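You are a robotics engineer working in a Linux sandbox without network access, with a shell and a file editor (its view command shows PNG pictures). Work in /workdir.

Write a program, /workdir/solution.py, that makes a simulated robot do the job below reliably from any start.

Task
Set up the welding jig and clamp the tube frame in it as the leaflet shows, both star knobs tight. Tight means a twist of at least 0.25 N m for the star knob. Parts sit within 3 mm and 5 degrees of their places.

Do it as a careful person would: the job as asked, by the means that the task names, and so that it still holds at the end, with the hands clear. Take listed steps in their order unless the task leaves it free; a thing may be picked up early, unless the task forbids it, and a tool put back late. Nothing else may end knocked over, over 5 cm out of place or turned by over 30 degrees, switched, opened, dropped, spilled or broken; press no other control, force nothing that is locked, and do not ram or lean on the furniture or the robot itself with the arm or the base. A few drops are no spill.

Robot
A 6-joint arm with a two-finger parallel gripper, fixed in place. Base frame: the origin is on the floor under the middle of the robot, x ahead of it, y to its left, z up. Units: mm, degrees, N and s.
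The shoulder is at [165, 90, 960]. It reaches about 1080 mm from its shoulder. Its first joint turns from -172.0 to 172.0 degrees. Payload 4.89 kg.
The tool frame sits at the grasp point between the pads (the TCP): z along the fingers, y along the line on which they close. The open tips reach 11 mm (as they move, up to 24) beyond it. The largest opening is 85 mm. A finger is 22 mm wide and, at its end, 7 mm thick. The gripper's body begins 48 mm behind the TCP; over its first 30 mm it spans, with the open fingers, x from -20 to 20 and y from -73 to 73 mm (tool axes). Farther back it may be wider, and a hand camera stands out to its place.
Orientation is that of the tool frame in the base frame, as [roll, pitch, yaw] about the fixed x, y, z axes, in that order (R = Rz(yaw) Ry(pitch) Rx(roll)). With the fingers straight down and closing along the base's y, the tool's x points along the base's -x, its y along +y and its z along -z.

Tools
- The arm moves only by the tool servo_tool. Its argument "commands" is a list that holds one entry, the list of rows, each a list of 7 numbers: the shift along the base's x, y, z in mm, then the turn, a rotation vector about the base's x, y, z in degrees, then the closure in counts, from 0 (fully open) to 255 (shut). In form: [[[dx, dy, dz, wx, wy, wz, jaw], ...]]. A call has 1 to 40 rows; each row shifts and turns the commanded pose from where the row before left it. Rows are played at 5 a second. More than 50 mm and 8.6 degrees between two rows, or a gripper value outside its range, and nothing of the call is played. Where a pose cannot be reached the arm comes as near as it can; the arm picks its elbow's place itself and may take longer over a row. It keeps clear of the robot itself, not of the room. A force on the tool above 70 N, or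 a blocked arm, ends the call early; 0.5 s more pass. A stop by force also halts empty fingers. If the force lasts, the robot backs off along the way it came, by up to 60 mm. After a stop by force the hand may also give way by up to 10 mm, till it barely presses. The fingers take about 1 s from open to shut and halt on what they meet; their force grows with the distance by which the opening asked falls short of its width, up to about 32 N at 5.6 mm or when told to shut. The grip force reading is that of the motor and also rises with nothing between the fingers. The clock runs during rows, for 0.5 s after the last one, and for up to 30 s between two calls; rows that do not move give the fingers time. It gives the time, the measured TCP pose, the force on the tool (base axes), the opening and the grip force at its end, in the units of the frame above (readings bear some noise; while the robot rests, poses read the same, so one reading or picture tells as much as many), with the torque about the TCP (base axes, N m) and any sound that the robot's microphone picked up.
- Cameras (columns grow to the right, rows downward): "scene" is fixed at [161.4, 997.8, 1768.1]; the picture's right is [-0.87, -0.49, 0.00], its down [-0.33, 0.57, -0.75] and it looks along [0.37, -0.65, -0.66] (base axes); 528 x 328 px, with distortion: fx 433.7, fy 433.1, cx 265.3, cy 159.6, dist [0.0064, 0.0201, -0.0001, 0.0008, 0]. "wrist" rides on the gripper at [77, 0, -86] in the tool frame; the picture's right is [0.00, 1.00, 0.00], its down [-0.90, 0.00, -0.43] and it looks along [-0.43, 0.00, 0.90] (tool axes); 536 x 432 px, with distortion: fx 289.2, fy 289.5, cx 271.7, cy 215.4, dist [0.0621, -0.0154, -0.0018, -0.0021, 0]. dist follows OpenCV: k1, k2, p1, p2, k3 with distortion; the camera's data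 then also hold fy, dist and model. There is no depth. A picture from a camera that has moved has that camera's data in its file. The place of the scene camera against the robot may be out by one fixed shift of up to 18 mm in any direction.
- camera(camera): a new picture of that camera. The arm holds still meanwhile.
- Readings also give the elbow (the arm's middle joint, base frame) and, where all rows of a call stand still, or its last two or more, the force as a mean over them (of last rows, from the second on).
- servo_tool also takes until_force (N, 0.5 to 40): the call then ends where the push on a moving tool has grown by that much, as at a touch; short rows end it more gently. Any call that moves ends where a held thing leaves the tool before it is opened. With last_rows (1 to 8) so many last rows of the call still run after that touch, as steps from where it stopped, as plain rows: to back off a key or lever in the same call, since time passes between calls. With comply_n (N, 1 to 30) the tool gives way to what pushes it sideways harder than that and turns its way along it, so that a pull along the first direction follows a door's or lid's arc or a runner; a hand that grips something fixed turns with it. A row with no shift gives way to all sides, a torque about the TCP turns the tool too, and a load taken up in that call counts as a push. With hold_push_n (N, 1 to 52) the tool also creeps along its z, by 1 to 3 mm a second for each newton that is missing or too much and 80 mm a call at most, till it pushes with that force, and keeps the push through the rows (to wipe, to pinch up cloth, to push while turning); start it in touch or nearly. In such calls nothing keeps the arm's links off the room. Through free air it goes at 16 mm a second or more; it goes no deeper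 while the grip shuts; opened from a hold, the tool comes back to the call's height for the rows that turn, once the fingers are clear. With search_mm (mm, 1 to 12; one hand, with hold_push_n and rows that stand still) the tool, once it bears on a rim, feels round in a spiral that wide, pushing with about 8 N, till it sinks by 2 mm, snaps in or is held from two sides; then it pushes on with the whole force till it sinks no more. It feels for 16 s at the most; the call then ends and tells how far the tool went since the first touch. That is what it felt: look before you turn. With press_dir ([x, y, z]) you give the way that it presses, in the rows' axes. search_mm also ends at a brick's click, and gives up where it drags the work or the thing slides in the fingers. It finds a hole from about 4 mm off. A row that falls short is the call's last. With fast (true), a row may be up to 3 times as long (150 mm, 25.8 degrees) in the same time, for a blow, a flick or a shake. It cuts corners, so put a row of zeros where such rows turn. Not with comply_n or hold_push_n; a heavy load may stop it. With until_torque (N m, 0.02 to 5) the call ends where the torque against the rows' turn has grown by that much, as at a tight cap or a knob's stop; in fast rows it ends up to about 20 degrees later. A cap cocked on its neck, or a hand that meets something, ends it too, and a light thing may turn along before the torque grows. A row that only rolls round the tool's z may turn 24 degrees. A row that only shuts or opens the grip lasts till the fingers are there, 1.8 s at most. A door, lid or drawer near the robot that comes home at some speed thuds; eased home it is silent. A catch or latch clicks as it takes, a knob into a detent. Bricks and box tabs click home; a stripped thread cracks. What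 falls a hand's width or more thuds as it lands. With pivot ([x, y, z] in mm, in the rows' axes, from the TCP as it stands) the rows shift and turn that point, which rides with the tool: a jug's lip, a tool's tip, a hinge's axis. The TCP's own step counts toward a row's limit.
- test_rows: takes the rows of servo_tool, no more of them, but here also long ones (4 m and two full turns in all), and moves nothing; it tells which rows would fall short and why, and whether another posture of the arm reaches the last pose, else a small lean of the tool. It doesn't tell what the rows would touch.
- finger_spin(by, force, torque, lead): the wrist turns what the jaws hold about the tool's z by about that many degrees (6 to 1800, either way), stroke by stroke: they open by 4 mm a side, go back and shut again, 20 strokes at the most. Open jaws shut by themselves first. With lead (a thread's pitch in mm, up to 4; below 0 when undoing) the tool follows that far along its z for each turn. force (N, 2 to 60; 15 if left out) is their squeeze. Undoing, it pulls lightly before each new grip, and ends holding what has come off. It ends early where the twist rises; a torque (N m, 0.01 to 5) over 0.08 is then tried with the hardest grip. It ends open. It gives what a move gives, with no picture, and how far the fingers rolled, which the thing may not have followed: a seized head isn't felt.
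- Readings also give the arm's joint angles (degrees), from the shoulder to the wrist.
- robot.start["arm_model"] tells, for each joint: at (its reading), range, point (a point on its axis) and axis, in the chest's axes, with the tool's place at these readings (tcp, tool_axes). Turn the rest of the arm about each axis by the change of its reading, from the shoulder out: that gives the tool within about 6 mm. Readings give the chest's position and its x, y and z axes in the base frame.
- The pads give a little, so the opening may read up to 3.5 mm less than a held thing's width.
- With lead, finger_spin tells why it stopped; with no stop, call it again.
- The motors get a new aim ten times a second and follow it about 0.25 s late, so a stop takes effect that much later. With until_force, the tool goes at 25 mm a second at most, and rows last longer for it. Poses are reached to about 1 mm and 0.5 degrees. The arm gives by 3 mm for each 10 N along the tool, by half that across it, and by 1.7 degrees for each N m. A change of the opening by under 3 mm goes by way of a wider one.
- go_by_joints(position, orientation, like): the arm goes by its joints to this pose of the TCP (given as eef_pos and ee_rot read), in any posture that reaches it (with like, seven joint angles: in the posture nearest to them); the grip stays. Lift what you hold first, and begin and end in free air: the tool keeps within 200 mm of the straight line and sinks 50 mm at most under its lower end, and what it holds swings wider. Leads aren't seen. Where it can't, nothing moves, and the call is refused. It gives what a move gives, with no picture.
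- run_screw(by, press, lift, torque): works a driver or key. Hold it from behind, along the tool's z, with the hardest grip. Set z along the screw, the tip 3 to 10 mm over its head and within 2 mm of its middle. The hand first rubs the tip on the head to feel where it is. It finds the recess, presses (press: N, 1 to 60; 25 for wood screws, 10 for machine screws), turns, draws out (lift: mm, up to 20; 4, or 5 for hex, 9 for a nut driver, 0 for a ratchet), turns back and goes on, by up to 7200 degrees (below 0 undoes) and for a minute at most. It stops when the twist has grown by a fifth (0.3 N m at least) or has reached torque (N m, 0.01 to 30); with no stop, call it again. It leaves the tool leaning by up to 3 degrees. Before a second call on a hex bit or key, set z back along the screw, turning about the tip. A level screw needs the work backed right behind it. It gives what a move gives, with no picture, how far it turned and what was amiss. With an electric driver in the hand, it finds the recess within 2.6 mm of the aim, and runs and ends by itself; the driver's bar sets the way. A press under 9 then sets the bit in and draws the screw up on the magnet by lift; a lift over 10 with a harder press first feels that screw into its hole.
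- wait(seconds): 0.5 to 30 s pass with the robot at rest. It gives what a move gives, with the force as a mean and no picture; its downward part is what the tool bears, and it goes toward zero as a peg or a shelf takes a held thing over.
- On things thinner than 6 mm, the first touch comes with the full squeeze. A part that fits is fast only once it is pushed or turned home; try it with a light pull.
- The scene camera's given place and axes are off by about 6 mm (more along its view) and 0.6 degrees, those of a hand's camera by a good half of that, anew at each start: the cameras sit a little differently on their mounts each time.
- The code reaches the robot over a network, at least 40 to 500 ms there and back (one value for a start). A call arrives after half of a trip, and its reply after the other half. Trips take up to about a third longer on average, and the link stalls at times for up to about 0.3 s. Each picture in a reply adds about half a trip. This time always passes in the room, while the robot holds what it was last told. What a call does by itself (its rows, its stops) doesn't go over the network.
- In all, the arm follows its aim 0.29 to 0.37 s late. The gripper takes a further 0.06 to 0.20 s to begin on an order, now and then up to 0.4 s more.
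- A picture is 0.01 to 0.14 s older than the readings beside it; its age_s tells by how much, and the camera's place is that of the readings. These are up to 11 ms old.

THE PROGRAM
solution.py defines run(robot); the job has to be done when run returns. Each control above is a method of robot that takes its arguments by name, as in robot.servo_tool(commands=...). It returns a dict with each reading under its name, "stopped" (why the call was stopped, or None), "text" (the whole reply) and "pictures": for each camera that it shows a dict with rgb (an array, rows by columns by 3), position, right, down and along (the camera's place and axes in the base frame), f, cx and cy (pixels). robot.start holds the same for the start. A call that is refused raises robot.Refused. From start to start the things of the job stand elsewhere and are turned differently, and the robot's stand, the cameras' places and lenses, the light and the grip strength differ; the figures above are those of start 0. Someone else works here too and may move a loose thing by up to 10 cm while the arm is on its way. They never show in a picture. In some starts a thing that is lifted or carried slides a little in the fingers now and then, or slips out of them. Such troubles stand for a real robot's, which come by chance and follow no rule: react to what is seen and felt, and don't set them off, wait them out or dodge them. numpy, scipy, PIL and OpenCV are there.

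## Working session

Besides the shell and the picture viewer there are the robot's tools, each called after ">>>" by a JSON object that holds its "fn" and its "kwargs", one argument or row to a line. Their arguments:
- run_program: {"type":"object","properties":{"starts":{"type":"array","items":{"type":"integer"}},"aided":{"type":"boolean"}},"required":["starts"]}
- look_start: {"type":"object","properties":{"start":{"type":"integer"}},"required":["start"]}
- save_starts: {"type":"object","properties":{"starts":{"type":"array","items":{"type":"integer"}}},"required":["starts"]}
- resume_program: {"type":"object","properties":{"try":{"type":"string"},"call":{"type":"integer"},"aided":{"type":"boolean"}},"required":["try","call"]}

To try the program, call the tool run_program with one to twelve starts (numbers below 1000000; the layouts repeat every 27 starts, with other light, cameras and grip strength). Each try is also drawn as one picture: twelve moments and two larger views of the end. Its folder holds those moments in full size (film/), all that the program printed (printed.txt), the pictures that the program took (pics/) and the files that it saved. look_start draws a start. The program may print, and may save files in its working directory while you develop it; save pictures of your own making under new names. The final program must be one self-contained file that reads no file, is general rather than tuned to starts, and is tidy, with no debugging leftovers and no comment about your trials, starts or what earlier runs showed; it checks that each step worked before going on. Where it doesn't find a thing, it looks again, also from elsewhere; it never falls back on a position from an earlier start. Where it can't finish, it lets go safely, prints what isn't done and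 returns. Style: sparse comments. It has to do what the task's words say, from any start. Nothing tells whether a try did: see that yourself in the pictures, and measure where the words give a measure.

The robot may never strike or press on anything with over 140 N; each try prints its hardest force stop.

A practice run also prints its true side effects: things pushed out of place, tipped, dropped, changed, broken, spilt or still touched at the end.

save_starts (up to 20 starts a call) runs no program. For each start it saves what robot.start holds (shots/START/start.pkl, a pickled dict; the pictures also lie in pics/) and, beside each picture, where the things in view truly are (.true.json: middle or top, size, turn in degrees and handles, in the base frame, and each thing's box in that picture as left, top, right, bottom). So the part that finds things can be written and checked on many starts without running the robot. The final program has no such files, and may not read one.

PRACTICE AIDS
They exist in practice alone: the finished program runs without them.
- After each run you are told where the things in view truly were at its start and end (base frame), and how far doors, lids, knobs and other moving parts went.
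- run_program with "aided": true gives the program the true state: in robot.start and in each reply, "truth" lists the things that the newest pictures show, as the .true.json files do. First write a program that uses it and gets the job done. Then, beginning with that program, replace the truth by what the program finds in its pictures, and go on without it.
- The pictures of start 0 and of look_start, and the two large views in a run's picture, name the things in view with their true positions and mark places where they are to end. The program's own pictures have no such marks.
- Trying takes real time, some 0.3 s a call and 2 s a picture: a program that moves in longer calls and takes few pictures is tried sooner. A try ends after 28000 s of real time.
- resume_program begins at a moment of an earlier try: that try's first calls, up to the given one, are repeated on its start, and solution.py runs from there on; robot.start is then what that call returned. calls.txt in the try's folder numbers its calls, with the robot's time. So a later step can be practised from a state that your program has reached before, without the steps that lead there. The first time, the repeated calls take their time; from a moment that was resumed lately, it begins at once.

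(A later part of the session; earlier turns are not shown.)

View /workdir/tmp/a.png

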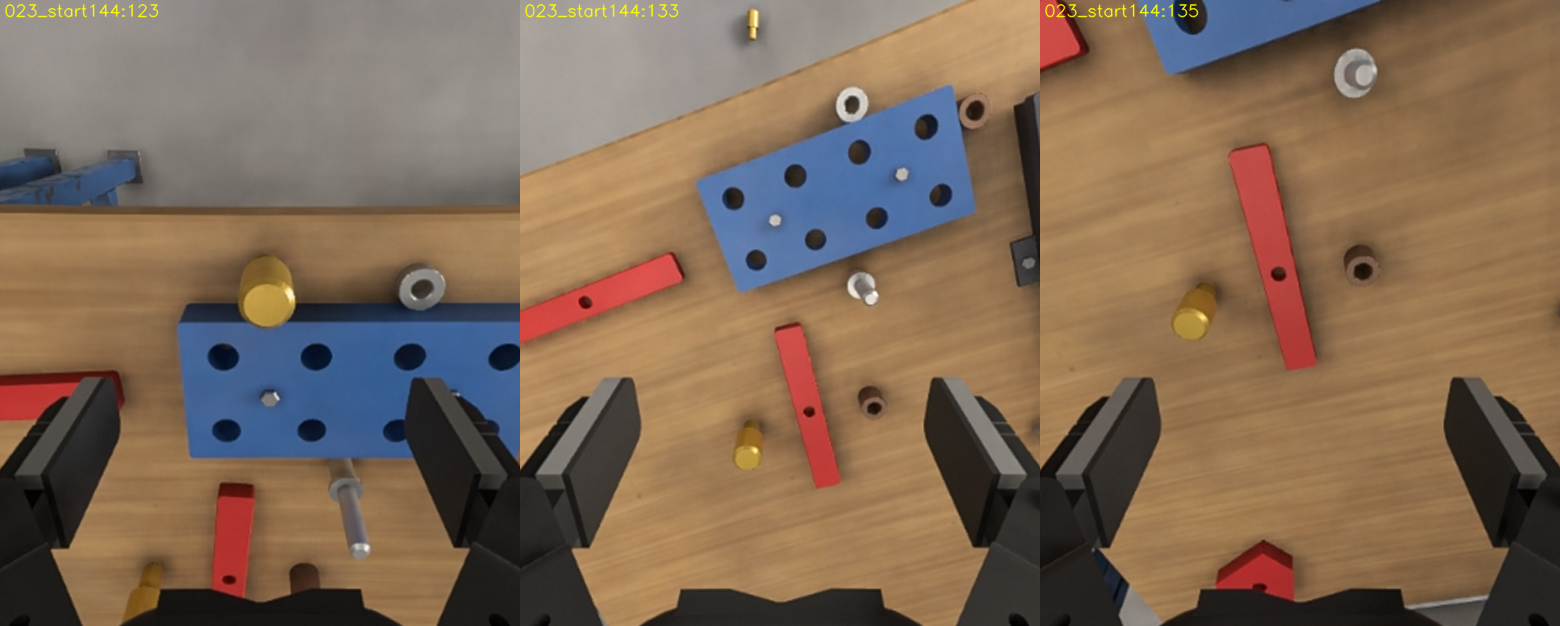

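```bash
cd /workdir && python build.py && python lint.py solution.py | grep -v "unused local"; python build.py dev && python -c "import ast;ast.parse(open('solution.py').read())" && rm -rf tmp/src_v9 && cp -r src tmp/src_v9; df -h . | tail -1
```

```text
UNDEFINED self top 471
lines 2130
/dev/vda        252G  3.6G   78G   5% /
```

>>> {"fn": "run_program", "kwargs": {
  "starts": [139,145,147,148,149,150,151,152,153,154,155,156]
}}

```text
start 139: the program ran to its end; ended at 4272 s after 2119 calls; force stops 0; side effects: none; picture: runs/024_start139/film.png
truly, at the start (base frame, mm): stop pin middle [636.0, -259.0, 766.0], turned -66.0 degrees; stop pin middle [570.0, -95.0, 768.0], turned 126.0 degrees; stop pin middle [466.0, -211.0, 766.0], turned -162.0 degrees; stop pin middle [497.0, 90.0, 766.0], turned 177.0 degrees; stop pin middle [889.0, -133.0, 766.0], turned 90.0 degrees; stop pin middle [833.0, -212.0, 766.0], turned 58.0 degrees; long frame tube middle [840.0, 202.0, 752.0], turned -103.0 degrees; short frame tube middle [639.0, 722.0, 752.0], turned 2.0 degrees; locating pin middle [576.0, -313.0, 773.0], turned -135.0 degrees; hinge barrel middle [794.0, 0.0, 751.0], turned 32.0 degrees; bridge clamp middle [621.0, -93.0, 746.0], turned -1.0 degrees; thick washer middle [486.0, -299.0, 745.0], turned -148.0 degrees; long frame tube middle [748.0, 436.0, 752.0], turned 166.0 degrees; short frame tube middle [657.0, 581.0, 752.0], turned 157.0 degrees; locating pin middle [724.0, -220.0, 773.0], turned -25.0 degrees; hinge barrel middle [811.0, -300.0, 751.0], turned 82.0 degrees
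truly, at the end (base frame, mm): stop pin middle [600.0, 50.0, 776.0], turned -57.0 degrees; stop pin middle [550.0, 100.0, 776.0], turned 169.0 degrees; stop pin middle [550.0, 300.0, 776.0], turned -101.0 degrees; stop pin middle [750.0, 300.0, 776.0], turned -168.0 degrees; stop pin middle [750.0, 100.0, 776.0], turned 105.0 degrees; stop pin middle [700.0, 350.0, 776.0], turned 102.0 degrees; short frame tube middle [639.0, 722.0, 752.0], turned 2.0 degrees; locating pin middle [579.0, -362.0, 773.0], turned -135.0 degrees; hinge barrel middle [794.0, 0.0, 751.0], turned 32.0 degrees; bridge clamp middle [621.0, -93.0, 746.0], turned -1.0 degrees; long frame tube middle [722.0, 200.0, 784.0], turned 90.0 degrees; short frame tube middle [657.0, 581.0, 752.0], turned 157.0 degrees; hinge barrel middle [811.0, -300.0, 751.0], turned 82.0 degrees; bridge clamp middle [705.0, -101.0, 746.0], turned -10.0 degrees; thick washer middle [868.0, -88.0, 745.0], turned -139.0 degrees; star knob middle [814.0, 568.0, 753.0], turned 83.0 degrees
Not done: the long tube does not sit in its place; still to be mounted: long tube, short tube, short tube, locating pin, locating pin, hinge barrel, hinge barrel, bridge clamp, bridge clamp, washer, washer, star knob, star knob
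calls 2119 cpu 272

start 145: the program ran to its end; ended at 1480 s after 613 calls; force stops 0; side effects: none; picture: runs/024_start145/film.png
truly, at the start (base frame, mm): stop pin middle [563.0, -376.0, 766.0], turned -86.0 degrees; stop pin middle [960.0, -413.0, 766.0], turned -42.0 degrees; stop pin middle [670.0, -534.0, 766.0], turned -85.0 degrees; stop pin middle [910.0, -583.0, 766.0], turned 120.0 degrees; stop pin middle [587.0, -55.0, 766.0], turned 8.0 degrees; stop pin middle [569.0, -184.0, 766.0], turned 113.0 degrees; long frame tube middle [736.0, 178.0, 752.0], turned -174.0 degrees; short frame tube middle [974.0, 453.0, 752.0], turned -3.0 degrees; locating pin middle [689.0, -248.0, 773.0], turned -36.0 degrees; hinge barrel middle [926.0, -226.0, 751.0], turned -12.0 degrees; bridge clamp middle [729.0, -393.0, 746.0], turned -5.0 degrees; thick washer middle [745.0, -568.0, 745.0], turned 11.0 degrees; long frame tube middle [727.0, 238.0, 752.0], turned 1.0 degrees; short frame tube middle [749.0, 343.0, 752.0], turned 173.0 degrees; locating pin middle [625.0, -552.0, 773.0], turned 86.0 degrees; hinge barrel middle [941.0, -307.0, 751.0], turned 57.0 degrees
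truly, at the end (base frame, mm): stop pin middle [800.0, 100.0, 776.0], turned -40.0 degrees; stop pin middle [650.0, 50.0, 776.0], turned -12.0 degrees; stop pin middle [700.0, -200.0, 776.0], turned -87.0 degrees; stop pin middle [650.0, -150.0, 776.0], turned 150.0 degrees; stop pin middle [850.0, 50.0, 776.0], turned 26.0 degrees; stop pin middle [850.0, -150.0, 776.0], turned 127.0 degrees; long frame tube middle [676.0, -50.0, 784.0], turned 90.0 degrees; short frame tube middle [751.0, -176.0, 784.0], turned 180.0 degrees; locating pin middle [750.0, 50.0, 783.0], turned -100.0 degrees; hinge barrel middle [750.0, 49.0, 786.0], turned 107.0 degrees; bridge clamp middle [750.0, -101.0, 803.0], turned 90.0 degrees; thick washer middle [750.0, 0.0, 814.0], turned 42.0 degrees; long frame tube middle [825.0, -50.0, 784.0], turned -90.0 degrees; short frame tube middle [751.0, 75.0, 784.0], turned 0.0 degrees; locating pin middle [750.0, -150.0, 783.0], turned 58.0 degrees; hinge barrel middle [751.0, -150.0, 786.0], turned -18.0 degrees
The frame is clamped in the jig and both knobs are tight.
calls 613 cpu 70

start 147: the program ran to its end; ended at 1382 s after 589 calls; force stops 0; side effects: none; picture: runs/024_start147/film.png
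truly, at the start (base frame, mm): stop pin middle [931.0, -286.0, 766.0], turned 7.0 degrees; stop pin middle [617.0, -4.0, 766.0], turned 132.0 degrees; stop pin middle [687.0, -461.0, 766.0], turned 173.0 degrees; stop pin middle [944.0, -147.0, 766.0], turned 113.0 degrees; stop pin middle [867.0, -360.0, 766.0], turned 87.0 degrees; stop pin middle [797.0, -397.0, 766.0], turned 10.0 degrees; long frame tube middle [987.0, 172.0, 752.0], turned 81.0 degrees; short frame tube middle [753.0, 293.0, 752.0], turned -8.0 degrees; locating pin middle [690.0, -402.0, 773.0], turned -177.0 degrees; hinge barrel middle [698.0, -142.0, 751.0], turned -3.0 degrees; bridge clamp middle [811.0, -165.0, 746.0], turned -97.0 degrees; thick washer middle [765.0, -480.0, 745.0], turned 176.0 degrees; long frame tube middle [772.0, 392.0, 752.0], turned -10.0 degrees; short frame tube middle [741.0, 546.0, 752.0], turned -64.0 degrees; locating pin middle [796.0, -266.0, 773.0], turned -90.0 degrees; hinge barrel middle [1015.0, -173.0, 751.0], turned 47.0 degrees
truly, at the end (base frame, mm): stop pin middle [700.0, -50.0, 776.0], turned 34.0 degrees; stop pin middle [900.0, 150.0, 776.0], turned 148.0 degrees; stop pin middle [700.0, 150.0, 776.0], turned -146.0 degrees; stop pin middle [850.0, 200.0, 776.0], turned 127.0 degrees; stop pin middle [900.0, -50.0, 776.0], turned 102.0 degrees; stop pin middle [750.0, -100.0, 776.0], turned 39.0 degrees; long frame tube middle [724.0, 50.0, 784.0], turned 90.0 degrees; short frame tube middle [800.0, 175.0, 784.0], turned 0.0 degrees; locating pin middle [800.0, -50.0, 783.0], turned 138.0 degrees; hinge barrel middle [800.0, 150.0, 786.0], turned 13.0 degrees; bridge clamp middle [800.0, 100.0, 803.0], turned -90.0 degrees; thick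 washer middle [799.0, 100.0, 814.0], turned -139.0 degrees; long frame tube middle [875.0, 50.0, 784.0], turned -90.0 degrees; short frame tube middle [800.0, -75.0, 784.0], turned 180.0 degrees; locating pin middle [800.0, 150.0, 783.0], turned 30.0 degrees; hinge barrel middle [799.0, -51.0, 786.0], turned -28.0 degrees
The frame is clamped in the jig and both knobs are tight.
calls 589 cpu 78

start 148: the program ran to its end; ended at 1379 s after 593 calls; force stops 0; side effects: none; picture: runs/024_start148/film.png
truly, at the start (base frame, mm): stop pin middle [560.0, 108.0, 766.0], turned -16.0 degrees; stop pin middle [905.0, -254.0, 766.0], turned -114.0 degrees; stop pin middle [617.0, -557.0, 766.0], turned 11.0 degrees; stop pin middle [562.0, -128.0, 766.0], turned 51.0 degrees; stop pin middle [595.0, -513.0, 766.0], turned 80.0 degrees; stop pin middle [534.0, -332.0, 766.0], turned -147.0 degrees; long frame tube middle [653.0, 177.0, 752.0], turned 2.0 degrees; short frame tube middle [637.0, 455.0, 752.0], turned -158.0 degrees; locating pin middle [861.0, -483.0, 773.0], turned 3.0 degrees; hinge barrel middle [888.0, -10.0, 751.0], turned 63.0 degrees; bridge clamp middle [683.0, -344.0, 746.0], turned 3.0 degrees; thick washer middle [843.0, -392.0, 745.0], turned -20.0 degrees; long frame tube middle [706.0, 240.0, 752.0], turned -8.0 degrees; short frame tube middle [641.0, 329.0, 752.0], turned -177.0 degrees; locating pin middle [688.0, -481.0, 773.0], turned 20.0 degrees; hinge barrel middle [734.0, -548.0, 751.0], turned 35.0 degrees
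truly, at the end (base frame, mm): stop pin middle [750.0, 100.0, 776.0], turned -16.0 degrees; stop pin middle [800.0, 50.0, 776.0], turned -84.0 degrees; stop pin middle [650.0, -200.0, 776.0], turned 41.0 degrees; stop pin middle [600.0, 50.0, 776.0], turned 35.0 degrees; stop pin middle [800.0, -150.0, 776.0], turned 125.0 degrees; stop pin middle [600.0, -150.0, 776.0], turned -132.0 degrees; long frame tube middle [625.0, -50.0, 784.0], turned 90.0 degrees; short frame tube middle [700.0, -175.0, 784.0], turned -180.0 degrees; locating pin middle [700.0, -150.0, 783.0], turned -57.0 degrees; hinge barrel middle [699.0, 51.0, 786.0], turned 168.0 degrees; bridge clamp middle [700.0, 1.0, 803.0], turned 90.0 degrees; thick washer middle [700.0, -100.0, 814.0], turned -5.0 degrees; long frame tube middle [775.0, -50.0, 784.0], turned -90.0 degrees; short frame tube middle [700.0, 76.0, 784.0], turned 0.0 degrees; locating pin middle [700.0, 50.0, 783.0], turned 154.0 degrees; hinge barrel middle [700.0, -151.0, 786.0], turned -10.0 degrees
The frame is clamped in the jig and both knobs are tight.
calls 593 cpu 77

start 149: the program ran to its end; ended at 1394 s after 629 calls; force stops 0; side effects: none; picture: runs/024_start149/film.png
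truly, at the start (base frame, mm): stop pin middle [531.0, 44.0, 766.0], turned 152.0 degrees; stop pin middle [534.0, -91.0, 766.0], turned 39.0 degrees; stop pin middle [571.0, -150.0, 766.0], turned -13.0 degrees; stop pin middle [895.0, -41.0, 766.0], turned 130.0 degrees; stop pin middle [725.0, -377.0, 766.0], turned -23.0 degrees; stop pin middle [788.0, -359.0, 766.0], turned 35.0 degrees; long frame tube middle [737.0, 290.0, 752.0], turned -6.0 degrees; short frame tube middle [607.0, 423.0, 752.0], turned 177.0 degrees; locating pin middle [707.0, -466.0, 773.0], turned -160.0 degrees; hinge barrel middle [815.0, -171.0, 751.0], turned -157.0 degrees; bridge clamp middle [679.0, -224.0, 746.0], turned -166.0 degrees; thick washer middle [853.0, -125.0, 745.0], turned 78.0 degrees; long frame tube middle [700.0, 350.0, 752.0], turned 1.0 degrees; short frame tube middle [598.0, 572.0, 752.0], turned 33.0 degrees; locating pin middle [842.0, -232.0, 773.0], turned -114.0 degrees; hinge barrel middle [612.0, -449.0, 751.0], turned 122.0 degrees
truly, at the end (base frame, mm): stop pin middle [750.0, 200.0, 776.0], turned 169.0 degrees; stop pin middle [800.0, -50.0, 776.0], turned 54.0 degrees; stop pin middle [650.0, -100.0, 776.0], turned 47.0 degrees; stop pin middle [800.0, 150.0, 776.0], turned 146.0 degrees; stop pin middle [600.0, 150.0, 776.0], turned 18.0 degrees; stop pin middle [600.0, -50.0, 776.0], turned 46.0 degrees; long frame tube middle [775.0, 50.0, 784.0], turned -90.0 degrees; short frame tube middle [700.0, -75.0, 784.0], turned 180.0 degrees; locating pin middle [700.0, -50.0, 783.0], turned 155.0 degrees; hinge barrel middle [701.0, 149.0, 786.0], turned -36.0 degrees; bridge clamp middle [699.0, 1.0, 803.0], turned -90.0 degrees; thick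 washer middle [701.0, 100.0, 814.0], turned 93.0 degrees; long frame tube middle [625.0, 50.0, 784.0], turned 90.0 degrees; short frame tube middle [700.0, 175.0, 784.0], turned 0.0 degrees; locating pin middle [700.0, 150.0, 783.0], turned 5.0 degrees; hinge barrel middle [701.0, -51.0, 786.0], turned 78.0 degrees
The frame is clamped in the jig and both knobs are tight.
calls 629 cpu 65

start 150: the program ran to its end; ended at 1331 s after 605 calls; force stops 0; side effects: none; picture: runs/024_start150/film.png
truly, at the start (base frame, mm): stop pin middle [688.0, 90.0, 766.0], turned -5.0 degrees; stop pin middle [666.0, 190.0, 766.0], turned 7.0 degrees; stop pin middle [472.0, 338.0, 766.0], turned -118.0 degrees; stop pin middle [328.0, 340.0, 766.0], turned -162.0 degrees; stop pin middle [782.0, 459.0, 766.0], turned -126.0 degrees; stop pin middle [754.0, 225.0, 766.0], turned 13.0 degrees; long frame tube middle [262.0, 723.0, 752.0], turned 35.0 degrees; short frame tube middle [144.0, 850.0, 752.0], turned -175.0 degrees; locating pin middle [722.0, 278.0, 773.0], turned 38.0 degrees; hinge barrel middle [509.0, 641.0, 751.0], turned 168.0 degrees; bridge clamp middle [589.0, 309.0, 746.0], turned 49.0 degrees; thick washer middle [504.0, 157.0, 745.0], turned -27.0 degrees; long frame tube middle [212.0, 775.0, 752.0], turned 48.0 degrees; short frame tube middle [-54.0, 878.0, 752.0], turned 24.0 degrees; locating pin middle [405.0, 290.0, 773.0], turned -157.0 degrees; hinge barrel middle [735.0, 368.0, 751.0], turned -62.0 degrees
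truly, at the end (base frame, mm): stop pin middle [388.0, 389.0, 776.0], turned 32.0 degrees; stop pin middle [460.0, 389.0, 776.0], turned 36.0 degrees; stop pin middle [318.0, 672.0, 776.0], turned -12.0 degrees; stop pin middle [389.0, 672.0, 776.0], turned -131.0 degrees; stop pin middle [530.0, 531.0, 776.0], turned -111.0 degrees; stop pin middle [247.0, 530.0, 776.0], turned 80.0 degrees; long frame tube middle [336.0, 476.0, 784.0], turned 135.0 degrees; short frame tube middle [477.0, 442.0, 784.0], turned -135.0 degrees; locating pin middle [460.0, 460.0, 783.0], turned -21.0 degrees; hinge barrel middle [318.0, 601.0, 786.0], turned -101.0 degrees; bridge clamp middle [353.0, 567.0, 803.0], turned 135.0 degrees; thick washer middle [424.0, 495.0, 814.0], turned -12.0 degrees; long frame tube middle [443.0, 583.0, 784.0], turned -45.0 degrees; short frame tube middle [301.0, 619.0, 784.0], turned 45.0 degrees; locating pin middle [318.0, 601.0, 783.0], turned -52.0 degrees; hinge barrel middle [460.0, 460.0, 786.0], turned -121.0 degrees
The frame is clamped in the jig and both knobs are tight.
calls 605 cpu 67

start 151: the program ran to its end; ended at 1405 s after 589 calls; force stops 0; side effects: none; picture: runs/024_start151/film.png
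truly, at the start (base frame, mm): stop pin middle [531.0, -362.0, 766.0], turned -66.0 degrees; stop pin middle [767.0, -359.0, 766.0], turned 16.0 degrees; stop pin middle [822.0, -243.0, 766.0], turned 175.0 degrees; stop pin middle [755.0, -506.0, 766.0], turned 11.0 degrees; stop pin middle [632.0, -438.0, 766.0], turned 63.0 degrees; stop pin middle [878.0, -89.0, 766.0], turned -104.0 degrees; long frame tube middle [752.0, 221.0, 752.0], turned -2.0 degrees; short frame tube middle [762.0, 371.0, 752.0], turned -3.0 degrees; locating pin middle [608.0, -484.0, 773.0], turned -147.0 degrees; hinge barrel middle [847.0, -199.0, 751.0], turned 178.0 degrees; bridge clamp middle [702.0, -295.0, 746.0], turned -2.0 degrees; thick washer middle [626.0, -532.0, 745.0], turned -41.0 degrees; long frame tube middle [738.0, 302.0, 752.0], turned 0.0 degrees; short frame tube middle [588.0, 536.0, 752.0], turned 127.0 degrees; locating pin middle [801.0, -304.0, 773.0], turned 90.0 degrees; hinge barrel middle [537.0, -459.0, 751.0], turned -71.0 degrees
truly, at the end (base frame, mm): stop pin middle [600.0, -100.0, 776.0], turned -97.0 degrees; stop pin middle [750.0, 150.0, 776.0], turned 46.0 degrees; stop pin middle [800.0, -100.0, 776.0], turned -170.0 degrees; stop pin middle [650.0, -150.0, 776.0], turned 27.0 degrees; stop pin middle [600.0, 100.0, 776.0], turned 153.0 degrees; stop pin middle [800.0, 100.0, 776.0], turned -89.0 degrees; long frame tube middle [625.0, 0.0, 784.0], turned 90.0 degrees; short frame tube middle [700.0, 125.0, 784.0], turned 0.0 degrees; locating pin middle [700.0, -100.0, 783.0], turned 167.0 degrees; hinge barrel middle [701.0, 100.0, 786.0], turned -62.0 degrees; bridge clamp middle [701.0, 50.0, 803.0], turned 90.0 degrees;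 thick washer middle [700.0, -50.0, 814.0], turned 4.0 degrees; long frame tube middle [775.0, 0.0, 784.0], turned -90.0 degrees; short frame tube middle [700.0, -125.0, 784.0], turned 180.0 degrees; locating pin middle [700.0, 100.0, 783.0], turned -149.0 degrees; hinge barrel middle [700.0, -100.0, 786.0], turned -101.0 degrees
The frame is clamped in the jig and both knobs are tight.
calls 589 cpu 59

start 152: the program ran to its end; ended at 1639 s after 655 calls; force stops 0; side effects: none; picture: runs/024_start152/film.png
truly, at the start (base frame, mm): stop pin middle [600.0, -100.0, 766.0], turned -124.0 degrees; stop pin middle [1005.0, -350.0, 766.0], turned 77.0 degrees; stop pin middle [590.0, -155.0, 766.0], turned 119.0 degrees; stop pin middle [642.0, -550.0, 766.0], turned 29.0 degrees; stop pin middle [945.0, -407.0, 766.0], turned -131.0 degrees; stop pin middle [942.0, -333.0, 766.0], turned -10.0 degrees; long frame tube middle [740.0, 178.0, 752.0], turned -5.0 degrees; short frame tube middle [695.0, 237.0, 752.0], turned -180.0 degrees; locating pin middle [754.0, -283.0, 750.0], turned -9.0 degrees; hinge barrel middle [573.0, -241.0, 751.0], turned -14.0 degrees; bridge clamp middle [721.0, -486.0, 746.0], turned -10.0 degrees; thick washer middle [570.0, -330.0, 745.0], turned 84.0 degrees; long frame tube middle [954.0, 359.0, 752.0], turned 135.0 degrees; short frame tube middle [570.0, 207.0, 752.0], turned 91.0 degrees; locating pin middle [732.0, -320.0, 773.0], turned 34.0 degrees; hinge barrel middle [873.0, -336.0, 751.0], turned -1.0 degrees
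truly, at the end (base frame, mm): stop pin middle [850.0, 50.0, 776.0], turned -124.0 degrees; stop pin middle [650.0, -150.0, 776.0], turned 106.0 degrees; stop pin middle [850.0, -150.0, 776.0], turned 134.0 degrees; stop pin middle [800.0, 100.0, 776.0], turned 92.0 degrees; stop pin middle [650.0, 50.0, 776.0], turned -101.0 degrees; stop pin middle [700.0, -200.0, 776.0], turned 20.0 degrees; long frame tube middle [825.0, -50.0, 784.0], turned -90.0 degrees; short frame tube middle [750.0, -174.0, 784.0], turned -180.0 degrees; locating pin middle [750.0, -150.0, 783.0], turned -56.0 degrees; hinge barrel middle [749.0, 50.0, 786.0], turned 122.0 degrees; bridge clamp middle [750.0, -101.0, 803.0], turned 90.0 degrees; thick washer middle [750.0, -99.0, 814.0], turned 85.0 degrees; long frame tube middle [675.0, -50.0, 784.0], turned 90.0 degrees; short frame tube middle [750.0, 75.0, 784.0], turned 0.0 degrees; locating pin middle [750.0, 50.0, 783.0], turned 155.0 degrees; hinge barrel middle [751.0, -150.0, 786.0], turned -60.0 degrees
The frame is clamped in the jig and both knobs are tight.
calls 655 cpu 87

start 153: the program ran to its end; ended at 1831 s after 791 calls; force stops 0; side effects: none; picture: runs/024_start153/film.png
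truly, at the start (base frame, mm): stop pin middle [568.0, -444.0, 766.0], turned 177.0 degrees; stop pin middle [480.0, -480.0, 766.0], turned 13.0 degrees; stop pin middle [535.0, -515.0, 766.0], turned -171.0 degrees; stop pin middle [499.0, -188.0, 766.0], turned 27.0 degrees; stop pin middle [857.0, -228.0, 766.0], turned -136.0 degrees; stop pin middle [471.0, -312.0, 766.0], turned -35.0 degrees; long frame tube middle [618.0, 240.0, 752.0], turned -3.0 degrees; short frame tube middle [591.0, 314.0, 752.0], turned 176.0 degrees; locating pin middle [656.0, -476.0, 773.0], turned 47.0 degrees; hinge barrel middle [642.0, -421.0, 751.0], turned 11.0 degrees; bridge clamp middle [633.0, -310.0, 746.0], turned 0.0 degrees; thick washer middle [829.0, -52.0, 745.0], turned -66.0 degrees; long frame tube middle [833.0, 313.0, 752.0], turned 9.0 degrees; short frame tube middle [607.0, 532.0, 752.0], turned 147.0 degrees; locating pin middle [720.0, -267.0, 773.0], turned 86.0 degrees; hinge barrel middle [759.0, -309.0, 751.0], turned 4.0 degrees
truly, at the end (base frame, mm): stop pin middle [550.0, -100.0, 776.0], turned -138.0 degrees; stop pin middle [600.0, -150.0, 776.0], turned 46.0 degrees; stop pin middle [550.0, 100.0, 776.0], turned -110.0 degrees; stop pin middle [750.0, -100.0, 776.0], turned 14.0 degrees; stop pin middle [750.0, 100.0, 776.0], turned -104.0 degrees; stop pin middle [700.0, 150.0, 776.0], turned -19.0 degrees; long frame tube middle [725.0, 0.0, 784.0], turned -90.0 degrees; short frame tube middle [650.0, -125.0, 784.0], turned -180.0 degrees; locating pin middle [650.0, -100.0, 783.0], turned 2.0 degrees; hinge barrel middle [650.0, -99.0, 786.0], turned 117.0 degrees; bridge clamp middle [650.0, 50.0, 803.0], turned 90.0 degrees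; thick washer middle [650.0, 50.0, 814.0], turned -66.0 degrees; long frame tube middle [575.0, 0.0, 784.0], turned 90.0 degrees; short frame tube middle [651.0, 125.0, 784.0], turned 0.0 degrees; locating pin middle [650.0, 100.0, 783.0], turned -79.0 degrees; hinge barrel middle [650.0, 101.0, 786.0], turned 124.0 degrees
The frame is clamped in the jig and both knobs are tight.
calls 791 cpu 112

start 154: the program ran to its end; ended at 1409 s after 570 calls; force stops 0; side effects: none; picture: runs/024_start154/film.png
truly, at the start (base frame, mm): stop pin middle [836.0, -365.0, 766.0], turned 164.0 degrees; stop pin middle [538.0, 90.0, 766.0], turned 21.0 degrees; stop pin middle [810.0, -236.0, 766.0], turned -123.0 degrees; stop pin middle [745.0, -277.0, 766.0], turned -173.0 degrees; stop pin middle [898.0, -282.0, 766.0], turned 63.0 degrees; stop pin middle [780.0, -350.0, 766.0], turned -51.0 degrees; long frame tube middle [814.0, 216.0, 752.0], turned -6.0 degrees; short frame tube middle [709.0, 392.0, 752.0], turned -167.0 degrees; locating pin middle [503.0, -281.0, 773.0], turned -165.0 degrees; hinge barrel middle [878.0, -208.0, 751.0], turned -78.0 degrees; bridge clamp middle [692.0, -297.0, 746.0], turned 179.0 degrees; thick washer middle [778.0, -443.0, 745.0], turned 147.0 degrees; long frame tube middle [731.0, 308.0, 752.0], turned -1.0 degrees; short frame tube middle [966.0, 372.0, 752.0], turned 98.0 degrees; locating pin middle [599.0, -503.0, 773.0], turned -115.0 degrees; hinge barrel middle [520.0, -337.0, 751.0], turned 97.0 degrees
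truly, at the end (base frame, mm): stop pin middle [600.0, 100.0, 776.0], turned -166.0 degrees; stop pin middle [600.0, -100.0, 776.0], turned 25.0 degrees; stop pin middle [800.0, 100.0, 776.0], turned -93.0 degrees; stop pin middle [800.0, -100.0, 776.0], turned -158.0 degrees; stop pin middle [750.0, 150.0, 776.0], turned 97.0 degrees; stop pin middle [650.0, -150.0, 776.0], turned -50.0 degrees; long frame tube middle [775.0, 0.0, 784.0], turned -90.0 degrees; short frame tube middle [700.0, 125.0, 784.0], turned 0.0 degrees; locating pin middle [700.0, 100.0, 783.0], turned -32.0 degrees; hinge barrel middle [700.0, 100.0, 786.0], turned 35.0 degrees; bridge clamp middle [700.0, 50.0, 803.0], turned -90.0 degrees; thick washer middle [701.0, 50.0, 814.0], turned 177.0 degrees; long frame tube middle [625.0, 0.0, 784.0], turned 90.0 degrees; short frame tube middle [700.0, -125.0, 784.0], turned -180.0 degrees; locating pin middle [700.0, -100.0, 783.0], turned -144.0 degrees; hinge barrel middle [700.0, -101.0, 786.0], turned 37.0 degrees
The frame is clamped in the jig and both knobs are tight.
calls 570 cpu 89

start 155: the program ran to its end; ended at 1319 s after 544 calls; force stops 0; side effects: none; picture: runs/024_start155/film.png
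truly, at the start (base frame, mm): stop pin middle [631.0, -450.0, 766.0], turned -178.0 degrees; stop pin middle [788.0, -482.0, 766.0], turned 166.0 degrees; stop pin middle [742.0, -190.0, 770.0], turned -111.0 degrees; stop pin middle [807.0, -232.0, 766.0], turned 119.0 degrees; stop pin middle [711.0, -456.0, 766.0], turned 38.0 degrees; stop pin middle [972.0, -182.0, 766.0], turned 123.0 degrees; long frame tube middle [820.0, 224.0, 752.0], turned -3.0 degrees; short frame tube middle [775.0, 403.0, 752.0], turned 155.0 degrees; locating pin middle [572.0, -482.0, 773.0], turned -144.0 degrees; hinge barrel middle [590.0, -96.0, 751.0], turned -75.0 degrees; bridge clamp middle [742.0, -312.0, 746.0], turned 3.0 degrees; thick washer middle [567.0, -372.0, 745.0], turned -135.0 degrees; long frame tube middle [751.0, 296.0, 752.0], turned 4.0 degrees; short frame tube middle [729.0, 535.0, 752.0], turned 2.0 degrees; locating pin middle [787.0, -301.0, 773.0], turned -95.0 degrees; hinge barrel middle [774.0, -553.0, 751.0], turned -60.0 degrees
truly, at the end (base frame, mm): stop pin middle [700.0, -150.0, 776.0], turned -148.0 degrees; stop pin middle [800.0, 150.0, 776.0], turned -149.0 degrees; stop pin middle [650.0, 100.0, 776.0], turned -18.0 degrees; stop pin middle [850.0, 100.0, 776.0], turned 148.0 degrees; stop pin middle [850.0, -100.0, 776.0], turned 68.0 degrees; stop pin middle [650.0, -100.0, 776.0], turned 124.0 degrees; long frame tube middle [675.0, 1.0, 784.0], turned 90.0 degrees; short frame tube middle [750.0, -126.0, 784.0], turned 180.0 degrees; locating pin middle [750.0, -100.0, 783.0], turned -173.0 degrees; hinge barrel middle [751.0, 101.0, 786.0], turned 45.0 degrees; bridge clamp middle [750.0, 49.0, 803.0], turned 90.0 degrees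; thick washer middle [751.0, 50.0, 814.0], turned -120.0 degrees; long frame tube middle [825.0, -1.0, 784.0], turned -90.0 degrees; short frame tube middle [751.0, 125.0, 784.0], turned 0.0 degrees; locating pin middle [750.0, 100.0, 783.0], turned 25.0 degrees; hinge barrel middle [749.0, -100.0, 786.0], turned -105.0 degrees
The frame is clamped in the jig and both knobs are tight.
calls 544 cpu 53

start 156: the program ran to its end; ended at 1550 s after 611 calls; force stops 0; side effects: none; picture: runs/024_start156/film.png
truly, at the start (base frame, mm): stop pin middle [445.0, -568.0, 766.0], turned -115.0 degrees; stop pin middle [150.0, -504.0, 766.0], turned 121.0 degrees; stop pin middle [267.0, -662.0, 766.0], turned 64.0 degrees; stop pin middle [196.0, -409.0, 766.0], turned 80.0 degrees; stop pin middle [506.0, -127.0, 766.0], turned -141.0 degrees; stop pin middle [398.0, -210.0, 766.0], turned -59.0 degrees; long frame tube middle [741.0, -54.0, 752.0], turned -42.0 degrees; short frame tube middle [807.0, 57.0, 752.0], turned 135.0 degrees; locating pin middle [512.0, -476.0, 773.0], turned -5.0 degrees; hinge barrel middle [532.0, -564.0, 751.0], turned -110.0 degrees; bridge clamp middle [360.0, -456.0, 746.0], turned -48.0 degrees; thick washer middle [473.0, -521.0, 745.0], turned 4.0 degrees; long frame tube middle [857.0, -78.0, 752.0], turned 136.0 degrees; short frame tube middle [918.0, 135.0, 752.0], turned -130.0 degrees; locating pin middle [361.0, -582.0, 773.0], turned -62.0 degrees; hinge barrel middle [475.0, -449.0, 751.0], turned 128.0 degrees
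truly, at the end (base frame, mm): stop pin middle [601.0, -389.0, 776.0], turned -101.0 degrees; stop pin middle [459.0, -318.0, 776.0], turned 154.0 degrees; stop pin middle [459.0, -247.0, 776.0], turned 108.0 degrees; stop pin middle [601.0, -106.0, 776.0], turned 97.0 degrees; stop pin middle [743.0, -177.0, 776.0], turned -116.0 degrees; stop pin middle [743.0, -247.0, 776.0], turned -44.0 degrees; long frame tube middle [548.0, -194.0, 784.0], turned 45.0 degrees; short frame tube middle [689.0, -158.0, 784.0], turned -45.0 degrees; locating pin middle [671.0, -177.0, 783.0], turned 101.0 degrees; hinge barrel middle [531.0, -318.0, 786.0], turned 175.0 degrees; bridge clamp middle [565.0, -283.0, 803.0], turned 45.0 degrees; thick washer middle [566.0, -282.0, 814.0], turned 19.0 degrees; long frame tube middle [654.0, -301.0, 784.0], turned -135.0 degrees; short frame tube middle [512.0, -336.0, 784.0], turned 134.0 degrees; locating pin middle [531.0, -318.0, 783.0], turned -123.0 degrees; hinge barrel middle [671.0, -177.0, 786.0], turned -127.0 degrees
The frame is clamped in the jig and both knobs are tight.
calls 611 cpu 76
```

```bash
cd /workdir; python summ.py 024 | cut -c1-900; grep -E "^[0-9]+ (> (measure|nudge) long|< seat_on|< errors|< jig_off)" runs/024_start139/log.txt | sed -n 25,62p | cut -c1-120
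```

```text
024_start139 found 20 53sto20>-2 69sto20>-2 89sto20>-2 109sto20>-2 126sto20>-2 n n n 204forget long tube 204!long tube is not at its place 204recount 204reclaim long tube [75.0, 0.0, 0.0] 210+long tube@[677,143,784]q0.83 216+long tube@[677,143,784]q0.77 216shift long tube 224!row 8: held thing 226recount 228+long tube@[675,145,784]q0.72 234+long tube@[675,145,783]~q0.88 234shift long tube 257+long tube@[696,-320,752]q0.96 n n n 316!long tube does not sit in its place 316take_off long tube 323forget long tube 331low-3 340+long tube@[693,459,752]q0.98 n n n 402!long tube does not sit in its place 402take_off long tube 406forget long tube 414low-3 423+long tube@[694,458,752]q0.99 n n n 476!long tube does not sit in its place 476take_off long tube 480forget long tube 488low-3 497+long tube@[694,459,752]q0.98 n n n 558!long tube does not sit in its place 558take_off long tube 565forget long t

024_start145 found 20 n n n 267shift short tube 293+short tube@[761,268,753]q0.99 n 438bri14>0 465bri14>-0 504was16>-5 551shift star knob 576+star knob@[720,229,753]q1.00 587low7 END [0.6, 1.1, 0.7, 0.6, 0.2, 1.0] 

024_start147 found 20 84sto-2 118sto-2 137sto-2 n n n n 310loc-2 360shift bridge clamp 379+bridge clamp@[870,-292,746]q0.99 398bri15>0 405shift bridge clamp 428+bridge clamp@[909,-230,746]q0.98 444bri15>0 525shift star knob 550+star knob@[771,329,753]q0.98 563low7 END [0.4, 0.2, 0.1, 0.3, 0.2, 0.2] 

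024_start148 found 20 47sto-2 64sto-2 79sto-2 132sto-2 n 166forget long tube 166!long tube is not at its place 166recount 166reclaim long tube [75.0, 0.0, 0.0] 172+long tube@[745,-62,784]q0.76 178+long tube@[745,-62,784]q0.76 178shift long tube 199+long tube@[730,390,752]q0.98 n n n n 428bri14>-0 529shift star knob 550+star knob@[670,230,753]q0.98 567low7 END [0.4, 0.2, 0.8, 0.2, 0.3, 0.2] 

024_start149 found 20 n n 245sho4 n n 413bri14>0 435bri4>3 510+star knob@[767,608,753]q1.00 510!fingers missed star knob 510shift star knob 532+star knob@[672,328,753]q0.97 549low7 562shift star knob 587+star knob@[671,329,753]q0.96 602low7 END [0.6, 0.5, 0.3, 0.3, 0.1, 0.4] 

024_start150 found 20 119sto-2 141sto-2 n n n n n 344loc18>-2 429bri15>-0 543shift star knob 565+star knob@[621,340,753]q0.97 578low7 END [0.3, 0.8, 0.4, 0.4, 0.8, 1.2] 

024_start151 found 20 72sto-2 92sto-2 110sto-2 n n n n 324loc-2 400shift bridge clamp 427+bridge clamp@[788,-320,746]q0.98 440bri14>-0 524shift star knob 549+star knob@[671,279,753]q0.98 562low7 END [0.2, 0.1, 0.7, 0.4, 0.1, 0.4] 

024_start152 found 20 n 205shift long tube 234+long tube@[900,328,753]q0.98 n n n 364shift locating pin 389+locating pin@[800,249,750]ax[0,-0.99,-0.12]q0.98 389shift locating pin 412+locating pin@[700,230,773]q0.99 523bri15>-0 END [0.5, 0.1, 0.6, 1.3, 0.1, 0.2] 

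024_start153 found 20 134sto-2 155sto-2 n n n 272!row 14: held thin 274recount 282+short tube@[593,290,752]q1.00 288+short tube@[594,290,752]q0.98 n 343!row 26: held thin 345recount 355+locating pin@[672,-12,805]q0.75 361+locating pin@[672,-11,805]q0.74 361shift locating pin 373low3 382+locating pin@[619,280,773]q0.97 398!row 10: held thin 400recount 411+locating pin@[621,280,773]q1.00 417+locating pin@[621,280,773]q0.98 440loc-2 464loc-2 491!row 13: held thin 495+hinge barrel@[629,-480,751]ax[0.45,0.89,0]q0.69 501+hinge barrel@[629,-480,751]ax[0.41,0.91,0]q0.80 501shift hinge barrel 508!row 8: held thing 512+hinge barrel@[631,-490,751]q1.00 518+hinge barrel@[631,-490,751]q1.00 582bri30>30 593bri30>30 604bri30>29 614bri29>29 617!bridge clamp does not go into its place 625low-3 634+bridge clamp@[598,283,746]q0.99 732shift star knob 754+star knob@[619,300,753]q0.96 765low7 END [0.2, 0.2, 0

024_start154 found 19 38+locating pin@[503,-281,773]q0.74 44!row 10: held thin 46recount 48+stop pin@[534,120,752]ax[0.08,1,0]q0.96 54+stop pin@[534,120,752]ax[0.07,1,0]q0.98 113sto18>-2 138shift stop pin 159+stop pin@[609,239,766]q1.00 n n 230shift short tube 253+short tube@[690,340,752]q0.94 n 279shift short tube 302+short tube@[710,298,752]q0.93 n 349loc-4 426bri14>-0 END [0.5, 0.3, 0.3, 0.3, 0.1, 0.8] 

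024_start155 found 20 40+locating pin@[728,-185,785]q0.85 50sto17>-2 55shift locating pin 58!locating pin is no longer where it was 74sto-2 94sto-2 131sto16>-6 151sto-2 n n n n 302loc-2 415bri14>0 END [0.7, 0.3, 0.5, 0.6, 0.2, 0.5] 

024_start156 found 20 52!row 8: held thing 54recount 56+stop pin@[504,-130,766]q1.00 62+stop pin@[504,-130,766]q1.00 116sto-2 150sto21>1 n n n n 340loc-2 549shift star knob 571+star knob@[765,-15,753]q1.00 583low7 END [0.4, 0.3, 1.1, 0.9, 0.3, 0.3] 

161 < jig_offset [0.06, 0.21, 0.0]
170 > measure long tube@[721.8, 199.9, 784.8]
172 < jig_offset [-0.03, -0.17, 0.0]
172 < seat_on_jig 0.95
172 < errors [5.50, 0.16]
172 > nudge long tube@[718.9, 200.9, 784.8]
179 > measure long tube@[724.3, 199.9, 784.8]
181 < jig_offset [-0.01, 0.08, 0.0]
181 < seat_on_jig 0.95
181 < errors [3.45, 0.09]
181 > nudge long tube@[720.8, 200.2, 784.8]
192 > measure long tube@[724.3, 199.9, 784.8]
195 < jig_offset [0.05, -0.12, 0.0]
195 < seat_on_jig 0.95
195 < errors [3.23, 0.10]
195 > nudge long tube@[721.0, 200.0, 784.8]
200 > measure long tube@[721.0, 200.0, 784.8]
202 < jig_offset [-0.08, -0.37, 0.0]
202 < seat_on_jig 0.35
204 < jig_offset [0.12, -0.14, 0.0]
204 < seat_on_jig 0.38
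204 > measure long tube@[724.3, 199.9, 784.8]
206 < jig_offset [-0.11, -0.47, 0.0]
206 < seat_on_jig 0.35
208 < jig_offset [0.2, 0.17, 0.0]
208 < seat_on_jig 0.41
268 < jig_offset [0.04, 0.06, 0.0]
273 > measure long tube@[721.8, 199.9, 784.8]
275 < jig_offset [-0.01, -0.21, 0.0]
275 < seat_on_jig 0.95
275 < errors [6.18, 0.02]
275 > nudge long tube@[718.7, 202.6, 784.8]
285 > measure long tube@[724.3, 199.9, 784.8]
287 < jig_offset [-0.17, 0.02, 0.0]
287 < seat_on_jig 0.95
287 < errors [3.62, 0.04]
287 > nudge long tube@[720.7, 200.1, 784.8]
300 > measure long tube@[724.3, 199.9, 784.8]
```

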